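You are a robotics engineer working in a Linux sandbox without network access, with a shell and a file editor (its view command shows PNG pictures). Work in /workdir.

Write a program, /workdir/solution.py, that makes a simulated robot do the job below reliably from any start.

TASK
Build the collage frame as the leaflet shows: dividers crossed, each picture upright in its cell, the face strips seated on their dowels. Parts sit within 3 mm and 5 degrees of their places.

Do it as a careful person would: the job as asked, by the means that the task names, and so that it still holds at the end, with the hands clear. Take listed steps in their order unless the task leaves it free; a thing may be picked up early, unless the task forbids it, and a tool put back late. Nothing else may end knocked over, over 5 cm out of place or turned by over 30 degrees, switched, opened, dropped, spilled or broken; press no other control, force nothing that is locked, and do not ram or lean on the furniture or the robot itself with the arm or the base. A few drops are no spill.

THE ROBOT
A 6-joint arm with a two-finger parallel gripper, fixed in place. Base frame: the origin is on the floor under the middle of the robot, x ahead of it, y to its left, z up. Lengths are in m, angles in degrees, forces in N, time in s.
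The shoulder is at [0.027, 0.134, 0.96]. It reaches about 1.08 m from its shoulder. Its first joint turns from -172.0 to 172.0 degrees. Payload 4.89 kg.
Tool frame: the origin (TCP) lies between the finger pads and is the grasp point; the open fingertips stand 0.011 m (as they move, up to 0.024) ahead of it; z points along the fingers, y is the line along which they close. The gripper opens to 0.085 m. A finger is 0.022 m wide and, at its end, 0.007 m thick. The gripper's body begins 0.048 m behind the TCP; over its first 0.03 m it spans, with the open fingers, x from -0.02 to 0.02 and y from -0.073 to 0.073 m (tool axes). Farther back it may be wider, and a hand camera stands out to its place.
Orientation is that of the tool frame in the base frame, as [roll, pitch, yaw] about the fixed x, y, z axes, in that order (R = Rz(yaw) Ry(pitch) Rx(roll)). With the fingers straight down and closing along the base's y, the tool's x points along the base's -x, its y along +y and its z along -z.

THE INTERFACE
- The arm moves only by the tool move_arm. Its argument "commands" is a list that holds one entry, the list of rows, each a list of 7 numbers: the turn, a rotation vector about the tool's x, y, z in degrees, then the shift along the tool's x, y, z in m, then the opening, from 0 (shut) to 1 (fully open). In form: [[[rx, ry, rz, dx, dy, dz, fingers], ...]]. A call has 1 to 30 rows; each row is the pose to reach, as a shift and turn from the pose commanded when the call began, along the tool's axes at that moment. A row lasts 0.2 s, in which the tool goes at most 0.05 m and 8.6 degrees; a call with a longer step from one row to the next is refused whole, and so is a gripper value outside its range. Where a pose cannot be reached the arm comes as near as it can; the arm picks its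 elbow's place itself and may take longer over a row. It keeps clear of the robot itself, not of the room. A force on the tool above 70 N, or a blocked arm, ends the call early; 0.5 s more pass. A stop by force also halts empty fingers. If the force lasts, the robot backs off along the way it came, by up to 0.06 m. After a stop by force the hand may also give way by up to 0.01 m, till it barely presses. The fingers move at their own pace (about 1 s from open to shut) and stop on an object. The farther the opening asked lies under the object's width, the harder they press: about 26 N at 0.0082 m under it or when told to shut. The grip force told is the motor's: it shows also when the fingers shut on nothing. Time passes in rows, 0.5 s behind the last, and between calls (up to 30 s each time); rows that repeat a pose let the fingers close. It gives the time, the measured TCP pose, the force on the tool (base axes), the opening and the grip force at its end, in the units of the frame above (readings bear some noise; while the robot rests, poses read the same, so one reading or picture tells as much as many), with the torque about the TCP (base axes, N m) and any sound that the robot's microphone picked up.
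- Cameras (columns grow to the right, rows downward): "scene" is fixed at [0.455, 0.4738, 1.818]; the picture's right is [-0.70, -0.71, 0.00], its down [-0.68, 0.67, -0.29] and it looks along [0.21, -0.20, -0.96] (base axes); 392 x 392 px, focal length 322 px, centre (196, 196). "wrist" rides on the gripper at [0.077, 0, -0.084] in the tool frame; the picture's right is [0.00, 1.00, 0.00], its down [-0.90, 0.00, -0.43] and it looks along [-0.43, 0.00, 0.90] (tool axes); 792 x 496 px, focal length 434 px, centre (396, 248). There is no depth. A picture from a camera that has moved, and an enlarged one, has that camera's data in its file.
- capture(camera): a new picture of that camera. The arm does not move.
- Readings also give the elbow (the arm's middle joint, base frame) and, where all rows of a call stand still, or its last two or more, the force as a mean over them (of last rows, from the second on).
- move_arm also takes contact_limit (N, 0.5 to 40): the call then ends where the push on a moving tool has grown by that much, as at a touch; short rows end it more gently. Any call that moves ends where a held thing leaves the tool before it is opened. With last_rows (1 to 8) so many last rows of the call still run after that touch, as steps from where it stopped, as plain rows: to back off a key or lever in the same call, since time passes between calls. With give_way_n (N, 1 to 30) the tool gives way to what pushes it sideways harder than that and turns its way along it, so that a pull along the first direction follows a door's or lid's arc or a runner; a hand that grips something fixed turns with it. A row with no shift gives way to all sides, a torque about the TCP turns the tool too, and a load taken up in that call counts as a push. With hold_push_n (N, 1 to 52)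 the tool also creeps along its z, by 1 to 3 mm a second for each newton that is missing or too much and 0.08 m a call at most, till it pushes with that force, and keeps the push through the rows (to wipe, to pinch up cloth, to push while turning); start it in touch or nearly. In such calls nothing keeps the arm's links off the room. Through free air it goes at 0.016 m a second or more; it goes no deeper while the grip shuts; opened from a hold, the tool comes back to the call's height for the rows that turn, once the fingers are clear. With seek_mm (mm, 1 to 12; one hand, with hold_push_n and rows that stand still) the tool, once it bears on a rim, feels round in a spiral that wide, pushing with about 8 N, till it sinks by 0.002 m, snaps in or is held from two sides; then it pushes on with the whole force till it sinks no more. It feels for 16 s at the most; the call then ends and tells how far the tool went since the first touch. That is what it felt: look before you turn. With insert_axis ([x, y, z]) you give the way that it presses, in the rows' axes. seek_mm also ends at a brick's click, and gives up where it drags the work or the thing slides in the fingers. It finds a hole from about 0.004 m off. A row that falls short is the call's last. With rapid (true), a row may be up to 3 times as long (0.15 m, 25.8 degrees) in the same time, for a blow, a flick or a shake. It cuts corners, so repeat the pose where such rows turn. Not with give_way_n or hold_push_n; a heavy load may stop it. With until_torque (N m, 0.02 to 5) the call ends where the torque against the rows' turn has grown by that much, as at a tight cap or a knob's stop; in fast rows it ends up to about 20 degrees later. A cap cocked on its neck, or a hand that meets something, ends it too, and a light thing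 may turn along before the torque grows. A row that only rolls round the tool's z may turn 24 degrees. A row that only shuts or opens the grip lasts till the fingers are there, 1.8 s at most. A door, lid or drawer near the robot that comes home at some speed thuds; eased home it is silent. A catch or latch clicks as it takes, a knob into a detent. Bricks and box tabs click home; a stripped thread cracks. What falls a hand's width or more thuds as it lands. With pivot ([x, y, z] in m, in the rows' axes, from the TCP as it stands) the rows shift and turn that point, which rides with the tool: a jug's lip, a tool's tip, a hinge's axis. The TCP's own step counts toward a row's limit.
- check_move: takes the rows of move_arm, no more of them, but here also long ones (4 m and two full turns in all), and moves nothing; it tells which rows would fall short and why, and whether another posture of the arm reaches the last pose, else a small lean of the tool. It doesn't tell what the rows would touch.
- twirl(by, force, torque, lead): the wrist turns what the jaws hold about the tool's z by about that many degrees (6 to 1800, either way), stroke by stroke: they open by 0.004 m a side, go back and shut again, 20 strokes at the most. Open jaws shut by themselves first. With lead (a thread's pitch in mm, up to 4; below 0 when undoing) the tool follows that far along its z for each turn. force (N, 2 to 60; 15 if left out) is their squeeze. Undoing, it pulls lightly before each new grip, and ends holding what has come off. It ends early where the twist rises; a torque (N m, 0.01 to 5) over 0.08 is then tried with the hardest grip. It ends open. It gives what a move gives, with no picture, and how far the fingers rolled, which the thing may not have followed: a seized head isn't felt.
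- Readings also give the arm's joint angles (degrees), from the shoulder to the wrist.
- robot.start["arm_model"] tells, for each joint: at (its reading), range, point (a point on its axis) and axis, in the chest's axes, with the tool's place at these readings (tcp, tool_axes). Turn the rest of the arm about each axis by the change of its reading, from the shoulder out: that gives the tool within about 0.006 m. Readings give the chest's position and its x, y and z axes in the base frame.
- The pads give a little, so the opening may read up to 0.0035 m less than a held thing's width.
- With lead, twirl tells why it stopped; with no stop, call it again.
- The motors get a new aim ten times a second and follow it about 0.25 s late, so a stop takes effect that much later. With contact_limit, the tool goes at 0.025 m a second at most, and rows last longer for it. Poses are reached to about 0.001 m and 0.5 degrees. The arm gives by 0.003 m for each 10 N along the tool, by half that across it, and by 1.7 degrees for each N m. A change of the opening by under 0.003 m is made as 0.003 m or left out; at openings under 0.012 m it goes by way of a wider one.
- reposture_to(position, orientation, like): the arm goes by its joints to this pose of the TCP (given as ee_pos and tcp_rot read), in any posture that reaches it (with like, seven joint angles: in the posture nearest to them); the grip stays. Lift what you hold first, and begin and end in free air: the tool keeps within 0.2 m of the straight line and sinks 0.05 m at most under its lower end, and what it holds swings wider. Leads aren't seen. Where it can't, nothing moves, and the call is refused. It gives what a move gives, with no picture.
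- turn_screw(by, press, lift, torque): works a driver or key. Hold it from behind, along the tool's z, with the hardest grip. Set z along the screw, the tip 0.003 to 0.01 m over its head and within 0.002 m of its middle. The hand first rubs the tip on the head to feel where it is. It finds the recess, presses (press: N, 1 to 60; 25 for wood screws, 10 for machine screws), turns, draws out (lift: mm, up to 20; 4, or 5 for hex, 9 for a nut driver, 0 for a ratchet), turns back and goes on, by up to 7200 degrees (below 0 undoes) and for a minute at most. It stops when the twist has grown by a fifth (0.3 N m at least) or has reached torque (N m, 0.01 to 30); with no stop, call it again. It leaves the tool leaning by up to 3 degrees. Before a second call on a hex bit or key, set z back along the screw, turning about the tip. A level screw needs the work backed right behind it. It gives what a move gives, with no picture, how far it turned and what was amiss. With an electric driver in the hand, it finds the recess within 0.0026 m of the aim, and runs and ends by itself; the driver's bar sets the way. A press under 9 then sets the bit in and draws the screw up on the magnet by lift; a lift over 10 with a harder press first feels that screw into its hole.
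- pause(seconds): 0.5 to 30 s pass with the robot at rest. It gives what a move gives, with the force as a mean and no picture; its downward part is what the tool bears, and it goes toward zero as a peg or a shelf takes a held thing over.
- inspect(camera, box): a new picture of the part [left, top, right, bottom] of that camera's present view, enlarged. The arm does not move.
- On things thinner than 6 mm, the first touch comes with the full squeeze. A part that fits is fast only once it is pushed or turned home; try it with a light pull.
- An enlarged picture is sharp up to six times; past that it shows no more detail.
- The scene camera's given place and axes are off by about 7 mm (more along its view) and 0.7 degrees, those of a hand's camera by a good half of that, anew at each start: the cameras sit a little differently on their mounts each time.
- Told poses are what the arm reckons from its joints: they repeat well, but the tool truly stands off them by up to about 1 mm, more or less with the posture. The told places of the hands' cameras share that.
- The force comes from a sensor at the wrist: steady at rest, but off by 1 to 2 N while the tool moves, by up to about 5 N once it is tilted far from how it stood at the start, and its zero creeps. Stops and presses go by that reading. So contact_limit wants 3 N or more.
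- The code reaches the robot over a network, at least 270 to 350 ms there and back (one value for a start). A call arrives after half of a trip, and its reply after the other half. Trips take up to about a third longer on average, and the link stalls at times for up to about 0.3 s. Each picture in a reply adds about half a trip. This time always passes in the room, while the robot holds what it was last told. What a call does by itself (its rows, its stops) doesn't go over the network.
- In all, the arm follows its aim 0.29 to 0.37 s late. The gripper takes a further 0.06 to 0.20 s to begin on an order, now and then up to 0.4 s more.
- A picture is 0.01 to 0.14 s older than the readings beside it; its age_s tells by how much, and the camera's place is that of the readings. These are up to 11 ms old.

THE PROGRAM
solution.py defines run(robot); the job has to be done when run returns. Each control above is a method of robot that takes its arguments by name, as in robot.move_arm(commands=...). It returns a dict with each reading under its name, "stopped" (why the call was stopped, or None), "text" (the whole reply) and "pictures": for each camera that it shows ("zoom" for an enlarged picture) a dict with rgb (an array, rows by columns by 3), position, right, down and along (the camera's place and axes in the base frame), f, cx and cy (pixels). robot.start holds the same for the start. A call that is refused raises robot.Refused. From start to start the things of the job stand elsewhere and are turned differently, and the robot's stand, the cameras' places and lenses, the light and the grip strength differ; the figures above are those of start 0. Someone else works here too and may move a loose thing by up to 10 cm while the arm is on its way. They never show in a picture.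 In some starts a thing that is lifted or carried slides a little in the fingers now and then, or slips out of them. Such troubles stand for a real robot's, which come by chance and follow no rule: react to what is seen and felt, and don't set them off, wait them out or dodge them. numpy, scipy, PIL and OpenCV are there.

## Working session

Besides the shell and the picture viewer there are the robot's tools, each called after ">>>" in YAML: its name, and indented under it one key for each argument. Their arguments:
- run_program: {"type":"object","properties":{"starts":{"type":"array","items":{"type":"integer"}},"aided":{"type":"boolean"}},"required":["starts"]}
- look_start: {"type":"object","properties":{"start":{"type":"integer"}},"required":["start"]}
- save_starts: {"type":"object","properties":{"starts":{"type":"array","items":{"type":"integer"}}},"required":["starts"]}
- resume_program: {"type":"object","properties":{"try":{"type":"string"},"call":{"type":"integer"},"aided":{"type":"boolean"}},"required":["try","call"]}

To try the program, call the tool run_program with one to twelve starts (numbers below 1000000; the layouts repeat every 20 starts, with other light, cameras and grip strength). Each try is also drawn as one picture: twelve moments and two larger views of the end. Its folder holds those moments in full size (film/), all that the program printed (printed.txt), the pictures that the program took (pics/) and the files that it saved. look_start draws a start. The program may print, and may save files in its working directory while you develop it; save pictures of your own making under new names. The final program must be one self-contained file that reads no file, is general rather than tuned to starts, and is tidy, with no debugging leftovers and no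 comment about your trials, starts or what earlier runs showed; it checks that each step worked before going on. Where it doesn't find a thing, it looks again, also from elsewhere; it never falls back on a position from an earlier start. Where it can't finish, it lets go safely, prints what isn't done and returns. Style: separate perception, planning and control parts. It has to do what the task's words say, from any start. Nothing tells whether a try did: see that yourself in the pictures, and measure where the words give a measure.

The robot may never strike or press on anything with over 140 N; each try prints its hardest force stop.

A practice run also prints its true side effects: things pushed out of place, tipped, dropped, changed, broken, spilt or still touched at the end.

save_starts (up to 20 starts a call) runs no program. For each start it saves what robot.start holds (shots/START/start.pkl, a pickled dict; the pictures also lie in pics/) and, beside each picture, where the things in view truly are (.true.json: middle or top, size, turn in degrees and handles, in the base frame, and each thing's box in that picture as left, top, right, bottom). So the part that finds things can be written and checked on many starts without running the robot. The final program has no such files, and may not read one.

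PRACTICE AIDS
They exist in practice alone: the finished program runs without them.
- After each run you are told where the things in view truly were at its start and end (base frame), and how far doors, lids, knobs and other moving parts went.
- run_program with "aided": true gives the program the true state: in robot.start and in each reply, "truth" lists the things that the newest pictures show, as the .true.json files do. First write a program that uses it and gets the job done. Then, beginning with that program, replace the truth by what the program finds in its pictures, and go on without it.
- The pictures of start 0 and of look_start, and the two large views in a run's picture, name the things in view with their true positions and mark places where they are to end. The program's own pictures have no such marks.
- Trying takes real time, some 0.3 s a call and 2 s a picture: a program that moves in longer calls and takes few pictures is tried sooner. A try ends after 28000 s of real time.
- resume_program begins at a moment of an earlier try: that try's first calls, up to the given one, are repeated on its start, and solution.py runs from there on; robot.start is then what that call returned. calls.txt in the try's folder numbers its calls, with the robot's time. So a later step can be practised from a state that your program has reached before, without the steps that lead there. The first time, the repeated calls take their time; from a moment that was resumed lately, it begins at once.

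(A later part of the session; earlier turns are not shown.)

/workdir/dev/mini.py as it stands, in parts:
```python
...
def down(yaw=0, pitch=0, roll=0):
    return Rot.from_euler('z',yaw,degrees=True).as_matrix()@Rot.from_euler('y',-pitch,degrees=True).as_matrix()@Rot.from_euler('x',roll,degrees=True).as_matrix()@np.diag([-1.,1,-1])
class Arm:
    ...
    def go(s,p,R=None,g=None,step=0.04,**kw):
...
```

```bash
cd /workdir && ls -R runs/003_start0 | head -60; cat runs/003_start0/calls.txt | cut -c1-200
```

```text
runs/003_start0:
calls.txt
film
film.png
out.pkl
pics
printed.txt
solution.py

runs/003_start0/film:
00_0s.png
01_0s.png
02_7s.png
03_7s.png
04_7s.png
05_12s.png
06_12s.png
07_21s.png
08_21s.png
09_21s.png
10_25s.png
11_25s.png

runs/003_start0/pics:
000_scene.json
000_scene.png
000_wrist.json
000_wrist.png
001_zoom.json
001_zoom.png
003_wrist.json
003_wrist.png
004_zoom.json
004_zoom.png
007_wrist.json
007_wrist.png
009_wrist.json
009_wrist.png
012_wrist.json
012_wrist.png
014_wrist.json
014_wrist.png
018_wrist.json
018_wrist.png
1 0.2 s inspect
2 3.2 s move_arm
3 3.5 s capture
4 4.0 s inspect
5 6.6 s move_arm
6 7.0 s capture
7 9.2 s move_arm
8 9.5 s capture
9 12.3 s move_arm
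10 12.6 s capture
11 16.4 s move_arm
12 16.8 s capture
13 20.6 s move_arm
14 24.2 s move_arm
15 24.5 s capture
```

View /workdir/runs/003_start0/pics/003_wrist.png

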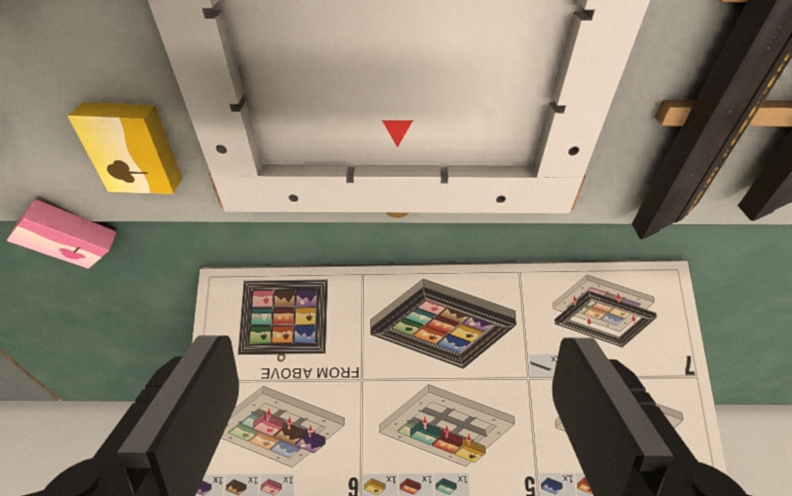

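View /workdir/runs/003_start0/pics/001_zoom.png

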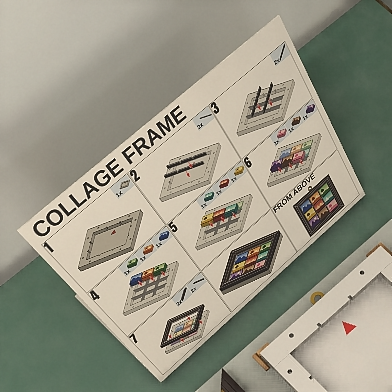

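View /workdir/runs/003_start0/pics/007_wrist.png

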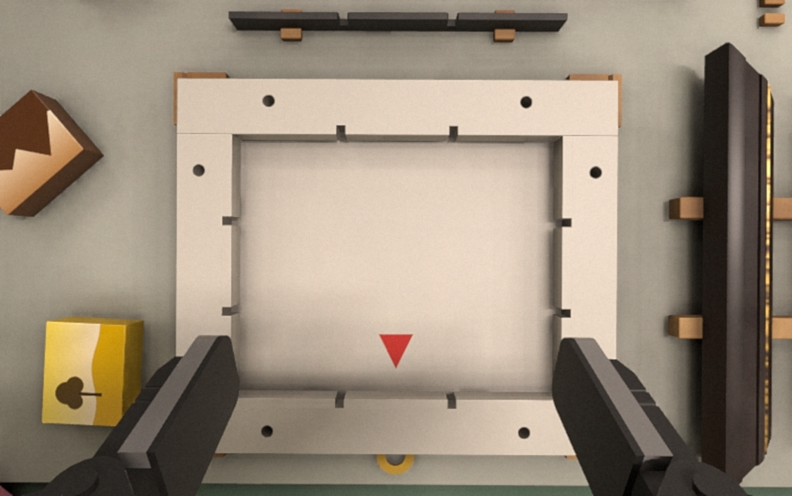

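View /workdir/runs/003_start0/pics/014_wrist.png

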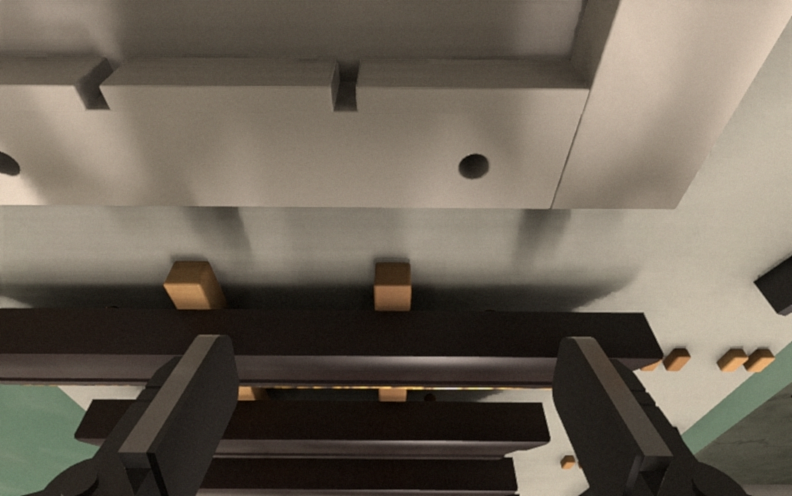

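View /workdir/runs/003_start0/pics/018_wrist.png

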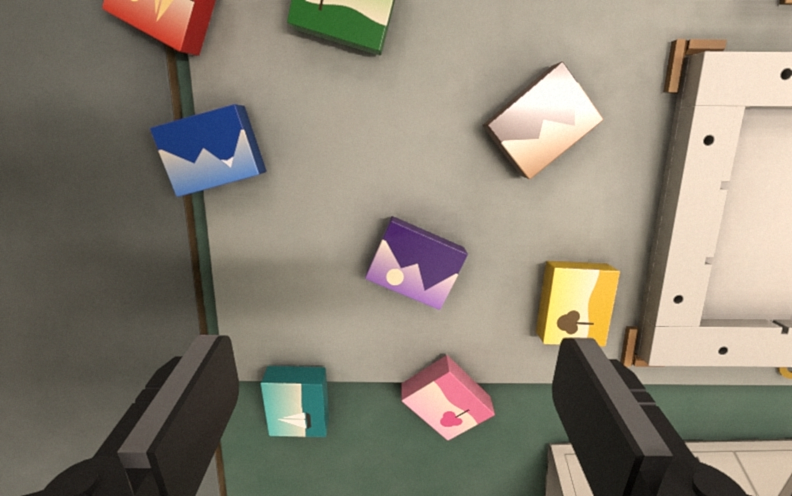

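```bash
cd /workdir && cat dev/mini.py > solution.py; cat >> solution.py <<'E'
def proj(pic,P):
    d=np.array(P)-pic['position']; z=d@pic['along']
    return np.array([pic['cx']+pic['f']*(d@pic['right'])/z,pic['cy']+pic['f']*(d@pic['down'])/z])
def run(robot):
    a=Arm(robot); out=[]
    a.go([0.72,0.218,1.02],down(0,0))
    a.go([0.80,0.218,1.03],down(0,35))
    out.append(robot.capture(camera='wrist'))
    for b in ([230,60,560,270],[230,200,560,410]):
        out.append(robot.inspect(camera='wrist',box=b))
    a.go([0.80,0.118,0.93],down(0,25))
    out.append(robot.capture(camera='wrist'))
    out.append(robot.inspect(camera='wrist',box=[250,150,540,330]))
    a.go([0.66,0.4,0.95],down(0,0))
    a.go([0.70,0.64,0.90],down(0,-25))
    out.append(robot.capture(camera='wrist'))
    a.go([0.68,0.66,0.84],down(90,-10))
    out.append(robot.capture(camera='wrist'))
    a.go([0.56,0.69,0.80],down(0,30))
    out.append(robot.capture(camera='wrist'))
    out.append(robot.inspect(camera='wrist',box=[250,100,540,280]))
    a.go([0.56,0.69,0.90],down(0,0))
    a.go([0.56,0.5,0.80],down(0,15))
    out.append(robot.capture(camera='wrist'))
    a.go([0.56,0.3,0.80],down(0,15))
    out.append(robot.capture(camera='wrist'))
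    pickle.dump(out,open('out.pkl','wb'))
E
```

```text
(no output)
```

>>> run_program:
  starts: [11]
  aided: true

```text
start 11: the program ran to its end; ended at 32 s after 21 calls; force stops 0; side effects: none; picture: runs/004_start11/film.png
truly, at the start (base frame, m): long divider middle [0.758, 0.362, 0.756], turned -175.0 degrees; long divider middle [0.56, 0.314, 0.756], turned 91.0 degrees; short divider middle [0.565, 0.498, 0.756], turned -90.0 degrees; short divider middle [0.53, 0.498, 0.756], turned -90.0 degrees; picture block middle [0.86, -0.106, 0.755], turned -11.0 degrees; picture block middle [0.765, -0.095, 0.758], turned -63.0 degrees; picture block middle [0.535, -0.227, 0.755], turned 103.0 degrees; picture block middle [0.765, -0.202, 0.758], turned 45.0 degrees; picture block middle [0.656, -0.224, 0.755], turned -4.0 degrees; picture block middle [0.601, -0.08, 0.758], turned -2.0 degrees; picture block middle [0.685, 0.019, 0.758], turned -167.0 degrees; picture block middle [0.506, 0.061, 0.756], turned 179.0 degrees; picture block middle [0.518, -0.016, 0.758], turned -143.0 degrees; long face strip middle [0.715, 0.406, 0.764], turned 0.0 degrees; short face strip middle [0.715, 0.474, 0.764], turned 0.0 degrees; long face strip middle [0.681, 0.692, 0.753], turned 0.0 degrees
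truly, at the end (base frame, m): long divider middle [0.758, 0.362, 0.756], turned -175.0 degrees; long divider middle [0.56, 0.314, 0.756], turned 91.0 degrees; short divider middle [0.565, 0.498, 0.756], turned -90.0 degrees; short divider middle [0.53, 0.498, 0.756], turned -90.0 degrees; picture block middle [0.86, -0.106, 0.755], turned -11.0 degrees; picture block middle [0.765, -0.095, 0.758], turned -63.0 degrees; picture block middle [0.535, -0.227, 0.755], turned 103.0 degrees; picture block middle [0.765, -0.202, 0.758], turned 45.0 degrees; picture block middle [0.656, -0.224, 0.755], turned -4.0 degrees; picture block middle [0.601, -0.08, 0.758], turned -2.0 degrees; picture block middle [0.685, 0.019, 0.758], turned -167.0 degrees; picture block middle [0.506, 0.061, 0.756], turned 179.0 degrees; picture block middle [0.518, -0.016, 0.758], turned -143.0 degrees; long face strip middle [0.715, 0.406, 0.764], turned 0.0 degrees; short face strip middle [0.715, 0.474, 0.764], turned 0.0 degrees; long face strip middle [0.681, 0.692, 0.753], turned 0.0 degrees
go [0.72  0.218 1.02 ] err mm [0.  0.1 0.1] rot [ 0.  -0.  -0.1] None 2.3 [7.2, 27.7, 0.0, 73.2, 100.9, 90.0, 7.1] []
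go [0.8   0.218 1.03 ] err mm [ 0.6 -0.5  0.1] rot [-0.06  0.1  -0.08] None 4.5 [7.7, 26.5, 0.0, 88.9, 150.1, 94.3, 6.3] []
go [0.8   0.118 0.93 ] err mm [-0.2 -0.9 -0.2] rot [-0.08 -0.1  -0.18] None 8.1 [-1.5, 30.8, 0.0, 93.1, 149.0, 89.3, -1.6] []
go [0.66 0.4  0.95] err mm [ 0.2 -0.3 -0.1] rot [ 0.  -0.1  0.2] None 12.1 [23.0, 33.7, 0.0, 74.4, 108.2, 90.1, 23.1] []
go [0.7  0.64 0.9 ] err mm [-12.8 -77.4  15.4] rot [-0.14 -8.2   0.09] None 14.2 [30.3, 73.4, 0.0, 3.2, 62.0, 81.5, 29.3] []
go [0.68 0.66 0.84] err mm [ -4.3 -77.7  14.1] rot [7.92 0.01 1.58] None 18.5 [38.0, 58.5, 0.0, 45.2, 103.8, 102.8, -51.2] []
go [0.56 0.69 0.8 ] err mm [  2.9 -77.9  -2.9] rot [-0.03 -8.    0.23] None 22.8 [49.0, 51.5, 0.0, 84.5, 163.1, 117.7, 42.5] []
go [0.56 0.69 0.9 ] err mm [-11.4 -77.9  -3.8] rot [-0.19 -8.3   0.19] None 25.9 [43.3, 42.5, 0.0, 69.7, 118.4, 95.6, 43.2] []
go [0.56 0.5  0.8 ] err mm [  2.4 -78.1  -3.2] rot [-0.13 -8.2  -0.1 ] None 28.4 [32.8, 35.9, 0.0, 108.7, 164.5, 102.2, 30.5] []
go [0.56 0.3  0.8 ] err mm [  2.1 -77.6  -3.6] rot [-0.13 -8.2  -0.1 ] None 31.2 [11.8, 27.0, 0.0, 129.2, 179.0, 94.4, 10.7] []
```

```bash
cd /workdir && cat > dev/mont.py <<'E'
import sys
from PIL import Image
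def mont(files,out,cols=2,scale=1.0):
    ims=[Image.open(f).convert('RGB') if isinstance(f,str) else Image.fromarray(f) for f in files]
    ims=[i.resize((int(i.width*scale),int(i.height*scale)),Image.LANCZOS) for i in ims]
    w=max(i.width for i in ims);h=max(i.height for i in ims)
    M=Image.new('RGB',(w*cols,h*((len(ims)+cols-1)//cols)))
    for k,i in enumerate(ims): M.paste(i,((k%cols)*w,(k//cols)*h))
    M.save(out)
if __name__=='__main__':
    mont(sys.argv[4:],sys.argv[1],int(sys.argv[2]),float(sys.argv[3]))
E
ls runs/004_start11/pics/*.png; P=runs/004_start11/pics; f=($(ls $P/*.png | tail -n +3)); python3 dev/mont.py v/a.png 2 1 ${f[@]:1:4};  python3 dev/mont.py v/b.png 2 1 ${f[@]:5:6}
```

```text
runs/004_start11/pics/000_scene.png
runs/004_start11/pics/000_wrist.png
runs/004_start11/pics/003_wrist.png
runs/004_start11/pics/004_zoom.png
runs/004_start11/pics/006_zoom.png
runs/004_start11/pics/008_wrist.png
runs/004_start11/pics/009_zoom.png
runs/004_start11/pics/013_wrist.png
runs/004_start11/pics/016_wrist.png
runs/004_start11/pics/018_wrist.png
runs/004_start11/pics/019_zoom.png
runs/004_start11/pics/023_wrist.png
runs/004_start11/pics/026_wrist.png
```

View /workdir/v/a.png

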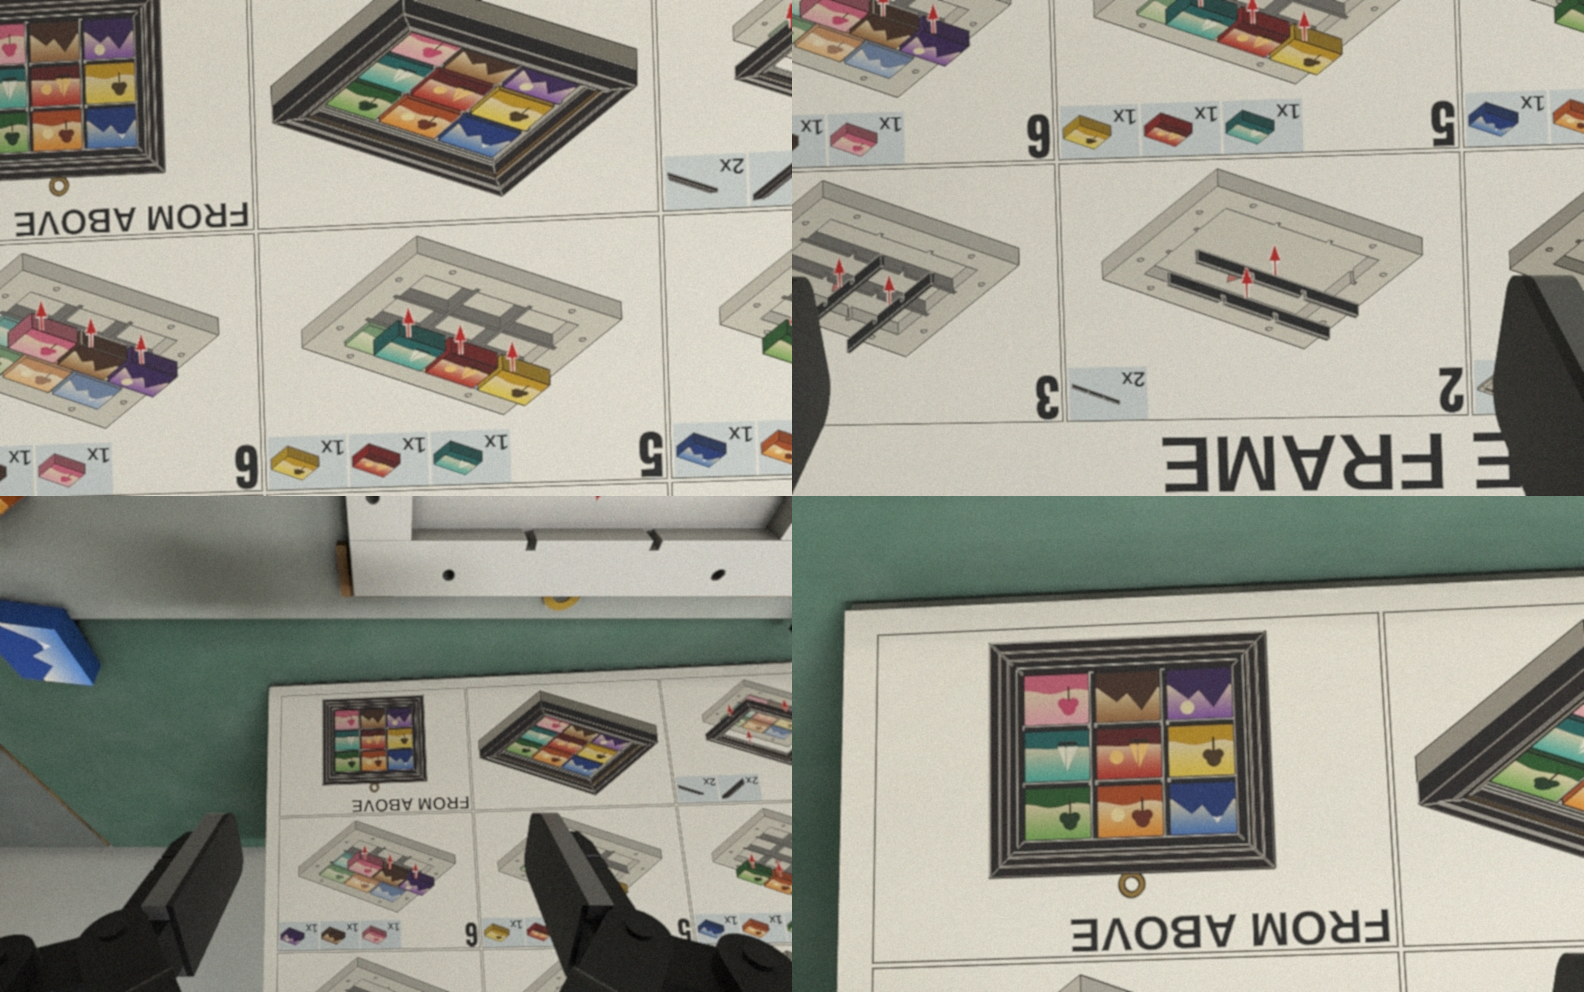

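View /workdir/v/b.png

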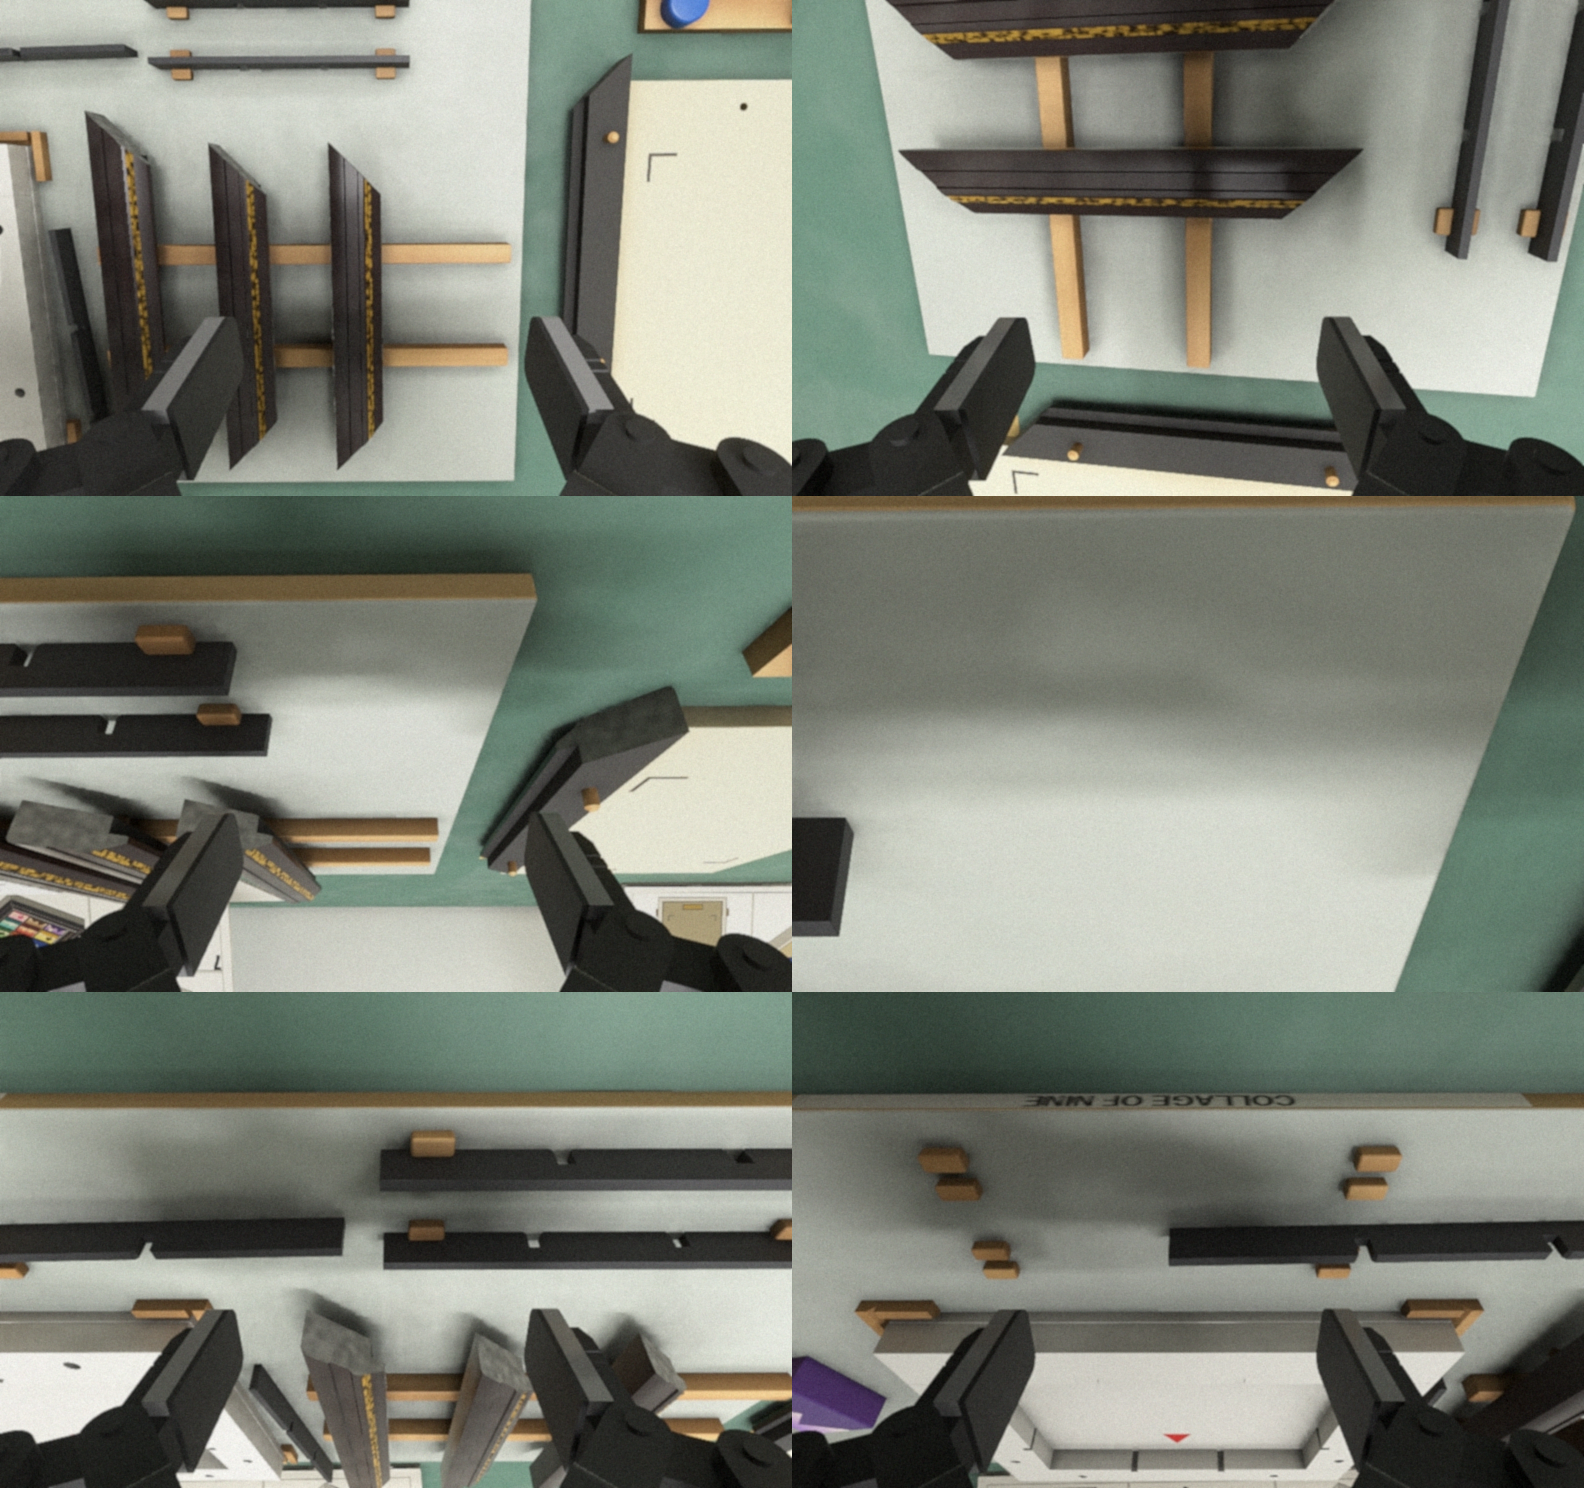

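```bash
cd /workdir
python3 - <<'E'
import pickle,numpy as np
from scipy.spatial.transform import Rotation as Rot
np.set_printoptions(precision=4,suppress=True)
for s in range(0,20,3):
    d=pickle.load(open(f'shots/{s}/start.pkl','rb')); w=d['pictures']['wrist']
    R=Rot.from_euler('xyz',d['tcp_rot'],degrees=True).as_matrix()
    print(s,R.T@(w['position']-d['ee_pos']),R.T@w['right'],R.T@w['along'])
E
cat dev/mini.py > solution.py; cat >> solution.py <<'E'
def run(robot):
    a=Arm(robot); out=[]
    C=np.array([0.715,0.218,0.77]); cam=np.array([0.077,0,-0.084]); ax=np.array([-0.43,0,0.903])
    a.go([0.6,0.218,0.98],down(0,0))
    for yaw,pitch,roll,dist in [(0,-25,0,.28),(0,0,0,.25),(0,-25,0,.2),(60,-15,0,.25),(120,-15,0,.25),(170,-20,0,.25),(90,0,0,.22),(0,-10,20,.25),(-60,-15,0,.25),(-120,-15,0,.25),(-90,5,0,.2),(0,-10,-20,.25),(0,10,0,.22)]:
        R=down(yaw,pitch,roll); p=C-R@(cam+ax*dist)
        if yaw==0 and roll==20: a.go(p,down(45,0))
        a.go(p,R); out.append(robot.capture(camera='wrist'))
    pickle.dump(out,open('out.pkl','wb'))
    # small moves
    p=np.array([0.62,0.0,0.85]); a.go(p,down(0,0))
    for d in [(0,0,0),(.0003,0,0),(.0003,0,0),(.0003,0,0),(-.0003,0,0),(-.0003,0,0),(0,.0003,0),(0,.0003,0),(0,-.0003,0),(0,-.0003,0),(0,.002,0),(0,-.002,0),(0,0,-.02),(0,0,-.002),(0,0,.002)]:
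        p=p+d; a.go(p)
    # touches
    for g in (1,.8,.6,.5,.35,.2,.1,0):
        a.go([0.585,-0.02,0.79],down(0,0),g); a.go(a.p); a.go(a.p+[0,0,-0.012])
        r=robot.move_arm(commands=[[[0,0,0,0,0,0.001*k,g] for k in range(1,31)]],contact_limit=4)
        print('touch',g,r['ee_pos'],r['force'],r['gripper_width'],r['stopped'],r['time_s'])
        r=robot.pause(seconds=0.6); print('  rest',r['ee_pos'],r['force'])
        a.p=np.array(r['ee_pos'])
E
```

```text
0 [ 0.0779  0.0007 -0.0847] [ 0.0003  1.     -0.0012] [-0.4311  0.0012  0.9022]
3 [ 0.0775 -0.0005 -0.0847] [0.0004 1.     0.0004] [-0.4304 -0.0002  0.9026]
6 [ 0.076   0.0003 -0.0846] [-0.0014  1.     -0.0006] [-0.4309 -0.0001  0.9025]
9 [ 0.076   0.0009 -0.0827] [0.0006 1.     0.001 ] [-0.4307 -0.0007  0.9025]
12 [ 0.0778  0.0009 -0.0845] [-0.0003  1.      0.0002] [-0.4299 -0.0003  0.9029]
15 [ 0.0742  0.0008 -0.08  ] [ 0.0003  1.     -0.0016] [-0.4311  0.0015  0.9023]
18 [ 0.0767  0.0011 -0.0848] [-0.      1.     -0.0009] [-0.4297  0.0008  0.9029]
```

>>> run_program:
  starts: [0]

```text
start 0: the program ran to its end; ended at 139 s after 84 calls; force stops 0; side effects: none; picture: runs/005_start0/film.png
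truly, at the start (base frame, m): long divider middle [0.575, 0.218, 0.756], turned -90.0 degrees; long divider middle [0.52, 0.299, 0.756], turned -110.0 degrees; short divider middle [0.532, 0.587, 0.756], turned 85.0 degrees; short divider middle [0.679, 0.645, 0.756], turned -3.0 degrees; picture block middle [0.672, -0.2, 0.758], turned -75.0 degrees; picture block middle [0.526, 0.05, 0.758], turned 19.0 degrees; picture block middle [0.585, -0.112, 0.758], turned 75.0 degrees; picture block middle [0.775, 0.046, 0.758], turned 178.0 degrees; picture block middle [0.583, -0.221, 0.756], turned -117.0 degrees; picture block middle [0.859, -0.155, 0.755], turned 178.0 degrees; picture block middle [0.746, -0.067, 0.758], turned -114.0 degrees; picture block middle [0.653, 0.01, 0.758], turned -49.0 degrees; picture block middle [0.854, -0.041, 0.756], turned -139.0 degrees; long face strip middle [0.715, 0.406, 0.764], turned 0.0 degrees; short face strip middle [0.715, 0.474, 0.764], turned 0.0 degrees; long face strip middle [0.715, 0.61, 0.764], turned 0.0 degrees
truly, at the end (base frame, m): long divider middle [0.575, 0.218, 0.756], turned -90.0 degrees; long divider middle [0.52, 0.299, 0.756], turned -110.0 degrees; short divider middle [0.532, 0.587, 0.756], turned 85.0 degrees; short divider middle [0.679, 0.645, 0.756], turned -2.0 degrees; picture block middle [0.672, -0.2, 0.758], turned -75.0 degrees; picture block middle [0.526, 0.05, 0.758], turned 19.0 degrees; picture block middle [0.585, -0.112, 0.758], turned 75.0 degrees; picture block middle [0.775, 0.046, 0.758], turned 178.0 degrees; picture block middle [0.583, -0.221, 0.756], turned -117.0 degrees; picture block middle [0.859, -0.155, 0.755], turned 179.0 degrees; picture block middle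 [0.746, -0.067, 0.758], turned -113.0 degrees; picture block middle [0.653, 0.01, 0.758], turned -49.0 degrees; picture block middle [0.854, -0.041, 0.756], turned -139.0 degrees; long face strip middle [0.715, 0.406, 0.764], turned 0.0 degrees; short face strip middle [0.715, 0.474, 0.764], turned 0.0 degrees; long face strip middle [0.715, 0.61, 0.764], turned 0.0 degrees
24.3, 0.0, 119.2, 143.6, 90.0, -16.9] []
go [ 0.585 -0.02   0.79 ] err mm [0.1 0.3 0.1] rot [-0.  0. -0.] None 109.6 [-16.9, 24.3, 0.0, 119.2, 143.6, 90.0, -16.9] []
go [ 0.585 -0.02   0.778] err mm [0.1 0.3 0.4] rot [-0.  0. -0.] None 111.0 [-16.9, 25.8, 0.0, 119.5, 145.3, 90.0, -16.9] []
touch 0.35 [0.585, -0.0198, 0.7728] [0.3, 0.0, 0.6] 0.0291 stopped in row 9: the force on the tool changed by as much as was asked; the commanded pose now lies on the row's line, as far along as the tool got 113.6
  rest [0.585, -0.0198, 0.7728] [0.3, 0.2, 0.0]
go [ 0.585 -0.02   0.79 ] err mm [-0.1  0.5  0.1] rot [-0.  -0.1 -0. ] None 116.5 [-16.9, 24.3, 0.0, 119.3, 143.6, 90.0, -16.9] []
go [ 0.585 -0.02   0.79 ] err mm [-0.2  0.5 -0.1] rot [-0.  0. -0.] None 117.9 [-16.9, 24.3, 0.0, 119.3, 143.6, 90.0, -16.9] []
go [ 0.585 -0.02   0.778] err mm [-0.4  0.3  0.1] rot [-0.  0. -0.] None 119.3 [-16.9, 25.8, 0.0, 119.6, 145.4, 90.0, -16.9] []
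touch 0.2 [0.5847, -0.0195, 0.7734] [0.7, 0.2, 0.8] 0.0173 stopped in row 8: the force on the tool changed by as much as was asked; the commanded pose now lies on the row's line, as far along as the tool got 121.7
  rest [0.5846, -0.0195, 0.7734] [0.6, 0.0, 0.1]
go [ 0.585 -0.02   0.79 ] err mm [ 0.3 -0.3 -0.1] rot [-0.  0. -0.] None 124.5 [-17.0, 24.4, 0.0, 119.2, 143.6, 90.0, -17.0] []
go [ 0.585 -0.02   0.79 ] err mm [ 0.2 -0.3 -0.2] rot [-0.  0. -0.] None 126.0 [-17.0, 24.4, 0.0, 119.2, 143.6, 90.0, -17.0] []
go [ 0.585 -0.02   0.778] err mm [ 0.1 -0.2 -0.1] rot [-0.  0. -0.] None 127.4 [-17.0, 25.8, 0.0, 119.5, 145.4, 90.0, -17.0] []
touch 0.1 [0.5851, -0.0203, 0.7734] [-0.4, -0.2, 0.0] 0.0088 stopped in row 8: the force on the tool changed by as much as was asked; the commanded pose now lies on the row's line, as far along as the tool got 129.8
  rest [0.5851, -0.0203, 0.7734] [-0.2, -0.3, -0.2]
go [ 0.585 -0.02   0.79 ] err mm [ 0.3 -0.4  0.2] rot [-0.  -0.1 -0. ] None 132.6 [-17.0, 24.3, 0.0, 119.2, 143.6, 90.0, -17.0] []
go [ 0.585 -0.02   0.79 ] err mm [ 0.2 -0.3  0. ] rot [-0.  0. -0.] None 134.0 [-17.0, 24.3, 0.0, 119.2, 143.6, 90.0, -17.0] []
go [ 0.585 -0.02   0.778] err mm [ 0.  -0.5  0. ] rot [-0.  0. -0.] None 135.4 [-17.0, 25.8, 0.0, 119.5, 145.4, 90.0, -17.0] []
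touch 0 [0.585, -0.0202, 0.7731] [0.5, -0.3, 0.4] 0.0 stopped in row 8: the force on the tool changed by as much as was asked; the commanded pose now lies on the row's line, as far along as the tool got 137.9
  rest [0.585, -0.0203, 0.7731] [0.3, -0.3, 0.5]
```

```bash
cd /workdir && sed -n 1,32p runs/005_start0/printed.txt | cut -c1-135; grep -E "touch|rest" runs/005_start0/printed.txt | cut -c1-70;  python3 dev/mont.py v/a.png 4 0.5 $(ls runs/005_start0/pics/*wrist.png | tail -n +2|head -12)
```

```text
go [0.6   0.218 0.98 ] err mm [0.2 0.  0.4] rot [0. 0. 0.] None 2.1 [8.7, 14.2, 0.0, 98.2, 112.4, 90.0, 8.7] []
go [0.747  0.218  0.9414] err mm [-0.22  0.2  -0.26] rot [-0.06 -0.2  -0.09] None 4.1 [6.0, 49.9, 0.0, 44.6, 69.9, 87.4, 5.4] []
go [0.6845 0.218  0.9118] err mm [-0.1  -0.4   0.45] rot [ 0.1 -0.1  0. ] None 6.6 [7.6, 28.0, 0.0, 89.5, 117.5, 90.2, 7.5] []
go [0.7477 0.218  0.8614] err mm [-0.27 -0.2  -0.15] rot [ 0.04 -0.1  -0.09] None 9.2 [6.0, 52.5, 0.0, 51.8, 79.4, 87.5, 5.4] []
go [0.7186 0.2243 0.9148] err mm [ 0.09 -0.66 -0.01] rot [ 0.15  0.3  -0.19] None 12.5 [11.7, 38.3, 0.0, 70.8, 98.9, 101.5, -47.5] []
go [0.7114 0.2243 0.9148] err mm [-0.59 -0.16  0.29] rot [-0.05  0.2  -0.19] None 15.8 [12.9, 31.1, 0.0, 86.7, 122.3, 104.5, -107.8] []
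go [0.6955 0.2214 0.9136] err mm [0.32 0.06 0.27] rot [-0.  0.  0.] None 19.0 [10.2, 25.0, 0.0, 102.0, 145.9, 96.7, -161.0] []
go [0.715  0.2004 0.8847] err mm [ 0.2  -0.1   0.04] rot [-0.2  0.1  0. ] None 22.9 [5.8, 32.7, 0.0, 86.3, 118.9, 90.1, -84.2] []
go [0.7081 0.1695 0.9065] err mm [-0.49 -0.52  0.43] rot [-0.  -0.1 -0. ] None 25.8 [3.1, 29.3, 0.0, 88.3, 117.7, 90.0, -42.0] []
go [0.7081 0.1695 0.9065] err mm [-0.19 -0.22 -0.07] rot [-0.18 -0.06 -0.13] None 28.4 [-4.1, 32.4, 0.0, 83.1, 104.1, 70.6, -4.4] []
go [0.7186 0.2117 0.9148] err mm [ 0.19 -0.14  0.09] rot [-0.03  0.1   0.1 ] None 31.8 [1.9, 33.5, 0.0, 79.5, 105.8, 76.7, 61.1] []
go [0.7114 0.2117 0.9148] err mm [0.11 0.06 0.49] rot [-0.05 -0.1   0.19] None 35.1 [2.2, 26.9, 0.0, 94.5, 129.5, 77.4, 123.2] []
go [0.715  0.2354 0.8654] err mm [-0.2   0.12  0.05] rot [-0.01 -0.   -0.1 ] None 37.9 [10.4, 36.1, 0.0, 83.7, 118.9, 94.9, 100.3] []
go [0.7081 0.2665 0.9065] err mm [-0.09 -0.48  0.53] rot [ 0.28 -0.06  0.13] None 42.0 [17.0, 42.7, 0.0, 64.4, 91.6, 106.5, 17.6] []
go [0.6778 0.218  0.8799] err mm [-0.36 -0.3   0.94] rot [-0.04 -0.3  -0.2 ] None 44.5 [8.2, 26.6, 0.0, 100.9, 137.7, 91.5, 7.9] []
go [0.62 0.   0.85] err mm [ 0.1 -0.4 -0.1] rot [-0.  -0.1 -0. ] None 47.5 [-13.9, 21.2, 0.0, 111.2, 132.5, 89.9, -13.9] []
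go [0.62 0.   0.85] err mm [-0.3 -0.1 -0.2] rot [-0.  0. -0.] None 48.9 [-13.8, 21.2, 0.0, 111.2, 132.4, 90.0, -13.8] []
go [0.6203 0.     0.85  ] err mm [-0.6 -0.1 -0.2] rot [-0.  0. -0.] None 50.4 [-13.8, 21.2, 0.0, 111.2, 132.4, 90.0, -13.8] []
go [0.6206 0.     0.85  ] err mm [-0.2 -0.8 -0.2] rot [-0.  0. -0.] None 51.8 [-13.9, 21.3, 0.0, 111.1, 132.4, 90.0, -13.9] []
go [0.6209 0.     0.85  ] err mm [ 0.1  0.1 -0.3] rot [-0.  0. -0.] None 53.2 [-13.8, 21.4, 0.0, 110.9, 132.4, 90.0, -13.8] []
go [0.6206 0.     0.85  ] err mm [ 0.4  0.1 -0.3] rot [-0.  0. -0.] None 54.7 [-13.8, 21.4, 0.0, 110.9, 132.4, 90.0, -13.8] []
go [0.6203 0.     0.85  ] err mm [ 0.3 -0.7 -0.1] rot [-0.  0. -0.] None 56.1 [-13.9, 21.3, 0.0, 111.1, 132.4, 90.0, -13.9] []
go [6.203e-01 3.000e-04 8.500e-01] err mm [-0.5 -0.3 -0.3] rot [-0.  0. -0.] None 57.5 [-13.8, 21.2, 0.0, 111.2, 132.4, 90.0, -13.8] []
go [6.203e-01 6.000e-04 8.500e-01] err mm [ 0.  -0.1 -0.3] rot [-0.  0. -0.] None 58.9 [-13.8, 21.3, 0.0, 111.1, 132.4, 90.0, -13.8] []
go [6.203e-01 3.000e-04 8.500e-01] err mm [ 0.   0.1 -0.3] rot [-0.  0. -0.] None 60.3 [-13.8, 21.3, 0.0, 111.1, 132.4, 90.0, -13.8] []
go [0.6203 0.     0.85  ] err mm [ 0.   0.4 -0.3] rot [-0.  0. -0.] None 61.8 [-13.8, 21.3, 0.0, 111.1, 132.4, 90.0, -13.8] []
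go [0.6203 0.002  0.85  ] err mm [-0.2 -0.2 -0.2] rot [-0.  0. -0.] None 63.2 [-13.6, 21.3, 0.0, 111.1, 132.4, 90.0, -13.6] []
go [0.6203 0.     0.85  ] err mm [ 0.1 -0.4 -0.2] rot [-0.  0. -0.] None 64.7 [-13.9, 21.3, 0.0, 111.1, 132.4, 90.0, -13.9] []
go [0.6203 0.     0.83  ] err mm [ 0.  -0.5  0.3] rot [-0.  0. -0.] None 66.1 [-13.9, 23.2, 0.0, 111.9, 135.2, 90.0, -13.9] []
go [0.6203 0.     0.828 ] err mm [ 0.  -0.5  0.4] rot [-0.  0. -0.] None 67.5 [-13.9, 23.4, 0.0, 112.0, 135.5, 90.0, -13.9] []
go [0.6203 0.     0.83  ] err mm [ 0.  -0.5  0.1] rot [-0.  0. -0.] None 68.9 [-13.9, 23.3, 0.0, 112.0, 135.3, 90.0, -13.9] []
go [ 0.585 -0.02   0.79 ] err mm [ 0.  -0.5  0. ] rot [-0.  -0.1 -0. ] None 70.6 [-17.0, 24.3, 0.0, 119.2, 143.6, 90.0, -17.0] []
touch 1 [0.5853, -0.0205, 0.7599] [-0.1, 0.3, 0.2] 0.0851 stopped in r
  rest [0.5853, -0.0205, 0.7599] [-0.1, 0.4, 0.6]
touch 0.8 [0.5845, -0.0198, 0.766] [0.2, -0.3, 0.4] 0.0685 stopped in 
  rest [0.5845, -0.0198, 0.766] [0.3, -0.4, 0.3]
touch 0.6 [0.5851, -0.0204, 0.7699] [0.5, 0.4, 0.5] 0.0512 stopped in 
  rest [0.5851, -0.0204, 0.7699] [0.5, 0.1, 0.5]
touch 0.5 [0.5852, -0.0198, 0.7711] [0.3, 0.7, 0.3] 0.0424 stopped in 
  rest [0.5852, -0.0199, 0.7712] [0.3, 0.9, 0.7]
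touch 0.35 [0.585, -0.0198, 0.7728] [0.3, 0.0, 0.6] 0.0291 stopped in 
  rest [0.585, -0.0198, 0.7728] [0.3, 0.2, 0.0]
touch 0.2 [0.5847, -0.0195, 0.7734] [0.7, 0.2, 0.8] 0.0173 stopped in 
  rest [0.5846, -0.0195, 0.7734] [0.6, 0.0, 0.1]
touch 0.1 [0.5851, -0.0203, 0.7734] [-0.4, -0.2, 0.0] 0.0088 stopped i
  rest [0.5851, -0.0203, 0.7734] [-0.2, -0.3, -0.2]
touch 0 [0.585, -0.0202, 0.7731] [0.5, -0.3, 0.4] 0.0 stopped in row 8
  rest [0.585, -0.0203, 0.7731] [0.3, -0.3, 0.5]
```

View /workdir/v/a.png

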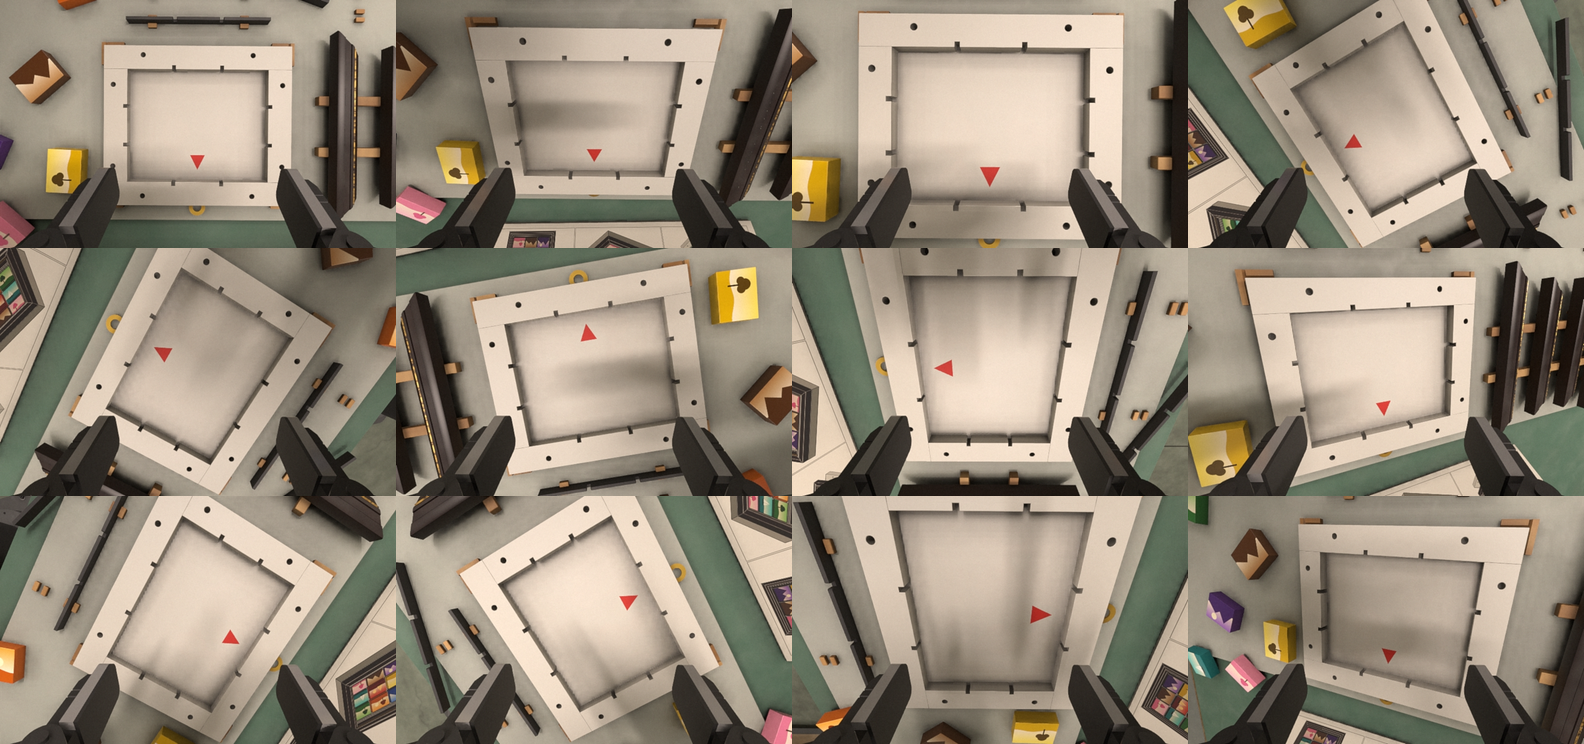

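```bash
cd /workdir
cat > dev/ba0.py <<'E'
import pickle,numpy as np,cv2
from scipy.spatial.transform import Rotation as Rot
from scipy.optimize import least_squares
np.set_printoptions(precision=4,suppress=True,linewidth=150)
out=pickle.load(open('runs/005_start0/out.pkl','rb'))
pics=[o['pictures']['wrist'] for o in out]
def cam(p,x):
    R=np.array([p['right'],p['down'],p['along']]).T
    u,_,vt=np.linalg.svd(R);R=u@vt
    return R@Rot.from_rotvec(x[:3]).as_matrix(), p['position']+R@x[3:6]
def proj(p,x,P):
    R,t=cam(p,x); q=(P-t)@R; n=q[...,:2]/q[...,2:]
    r2=(n**2).sum(-1,keepdims=True)
    return n*(1+x[7]*r2)*p['f']*(1+x[6])+[p['cx']-.5,p['cy']-.5]
H=np.array([[sx*.087,sy*.068,0] for sx in(-1,1) for sy in (-1,1)]+[[sx*.05,sy*.105,0] for sx in(-1,1) for sy in (-1,1)])+[.715,.218,.77]
obs=[]
for i,p in enumerate(pics):
    g=cv2.cvtColor(p['rgb'],cv2.COLOR_RGB2GRAY).astype(np.float32)
    bg=cv2.morphologyEx(cv2.GaussianBlur(g,(0,0),1),cv2.MORPH_CLOSE,cv2.getStructuringElement(cv2.MORPH_ELLIPSE,(29,29)))
    r=g/bg
    n,l,st,c=cv2.connectedComponentsWithStats((r<0.62).astype(np.uint8))
    uv=proj(p,np.zeros(8),H)
    for j in range(8):
        d=np.linalg.norm(c-uv[j],axis=1); d[(st[:,4]<30)|(st[:,4]>400)|(st[:,2]>26)|(st[:,3]>26)]=99
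        k=d.argmin()
        if d[k]<16 and 10<c[k][0]<782 and 10<c[k][1]<486:
            m=cv2.dilate((l==k).astype(np.uint8),np.ones((5,5)))>0
            w=np.clip((0.8-r)/0.3,0,1)*m; yy,xx=np.nonzero(m)
            obs.append((i,j,(w[m]*xx).sum()/w.sum(),(w[m]*yy).sum()/w.sum(),w.sum()))
obs=np.array(obs);print(len(obs))
for free in (0,1):
    def res(x):
        xx=x[:8].copy()
        if not free: xx[6:]=0
        P=x[8:].reshape(8,3)
        return np.concatenate([proj(pics[int(o[0])],xx,P[int(o[1])])-o[2:4] for o in obs])
    s=least_squares(res,np.r_[np.zeros(8),H.ravel()],loss='soft_l1',f_scale=.5,x_scale=1e-3)
    r=s.fun.reshape(-1,2);print('cam',np.degrees(s.x[:3]),s.x[3:8],'med',np.median(np.abs(r)));P=s.x[8:].reshape(8,3);print(P.mean(0));print(P-P.mean(0))
    for i in range(len(pics)): print(i,np.median(r[obs[:,0]==i],0).round(2),r[obs[:,0]==i].std(0).round(2),end=' | ')
    print()
np.save('dev/cal0.npy',s.x)
E
python3 dev/ba0.py
```

```text
86
cam [ 0.2995  0.0983 -0.5813] [-0.0005 -0.0017  0.004  -0.0639 -0.0181] med 0.16875803648260046
[0.7144 0.2191 0.769 ]
[[-0.0899 -0.0705 -0.0002]
 [-0.0904  0.0697  0.0001]
 [ 0.0905 -0.0697 -0.0002]
 [ 0.0897  0.0705  0.0003]
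 [-0.0517 -0.1084 -0.0002]
 [-0.0526  0.1079  0.0002]
 [ 0.0527 -0.108  -0.0002]
 [ 0.0517  0.1085  0.0001]]
0 [-0.2   0.03] [0.11 0.07] | 1 [ 0.14 -0.24] [0.05 0.1 ] | 2 [ 0.21 -0.23] [0.13 0.06] | 3 [-0.02 -0.08] [0.14 0.16] | 4 [-0.24  0.18] [1.56 6.08] | 5 [0.38 0.14] [0.07 0.11] | 6 [-0.43 -0.05] [0.56 0.09] | 7 [0.   0.03] [0.05 0.13] | 8 [ 0.03 -0.2 ] [0.12 0.07] | 9 [ 0.23 -0.04] [2.3  5.65] | 10 [-0.06  0.06] [2.05 8.23] | 11 [0.03 0.29] [0.11 0.16] | 12 [-0.24  0.09] [0.15 0.14] | 
cam [ 0.2955  0.0991 -0.5777] [-0.0005 -0.0018  0.0048 -0.0007 -0.007 ] med 0.16888422129906644
[0.7144 0.2191 0.769 ]
[[-0.0898 -0.0704 -0.0002]
 [-0.0903  0.0696  0.0001]
 [ 0.0904 -0.0697 -0.0002]
 [ 0.0896  0.0704  0.0003]
 [-0.0516 -0.1083 -0.0002]
 [-0.0526  0.1078  0.0002]
 [ 0.0526 -0.1079 -0.0002]
 [ 0.0517  0.1084  0.0001]]
0 [-0.21  0.03] [0.1  0.07] | 1 [ 0.15 -0.24] [0.05 0.1 ] | 2 [ 0.22 -0.21] [0.14 0.06] | 3 [-0.02 -0.07] [0.13 0.15] | 4 [-0.24  0.18] [1.56 6.08] | 5 [0.38 0.13] [0.07 0.1 ] | 6 [-0.44 -0.03] [0.58 0.1 ] | 7 [-0.    0.02] [0.04 0.13] | 8 [ 0.03 -0.21] [0.12 0.07] | 9 [ 0.23 -0.04] [2.31 5.65] | 10 [-0.09  0.09] [2.03 8.22] | 11 [0.02 0.26] [0.1  0.16] | 12 [-0.27  0.09] [0.15 0.13] | 
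```

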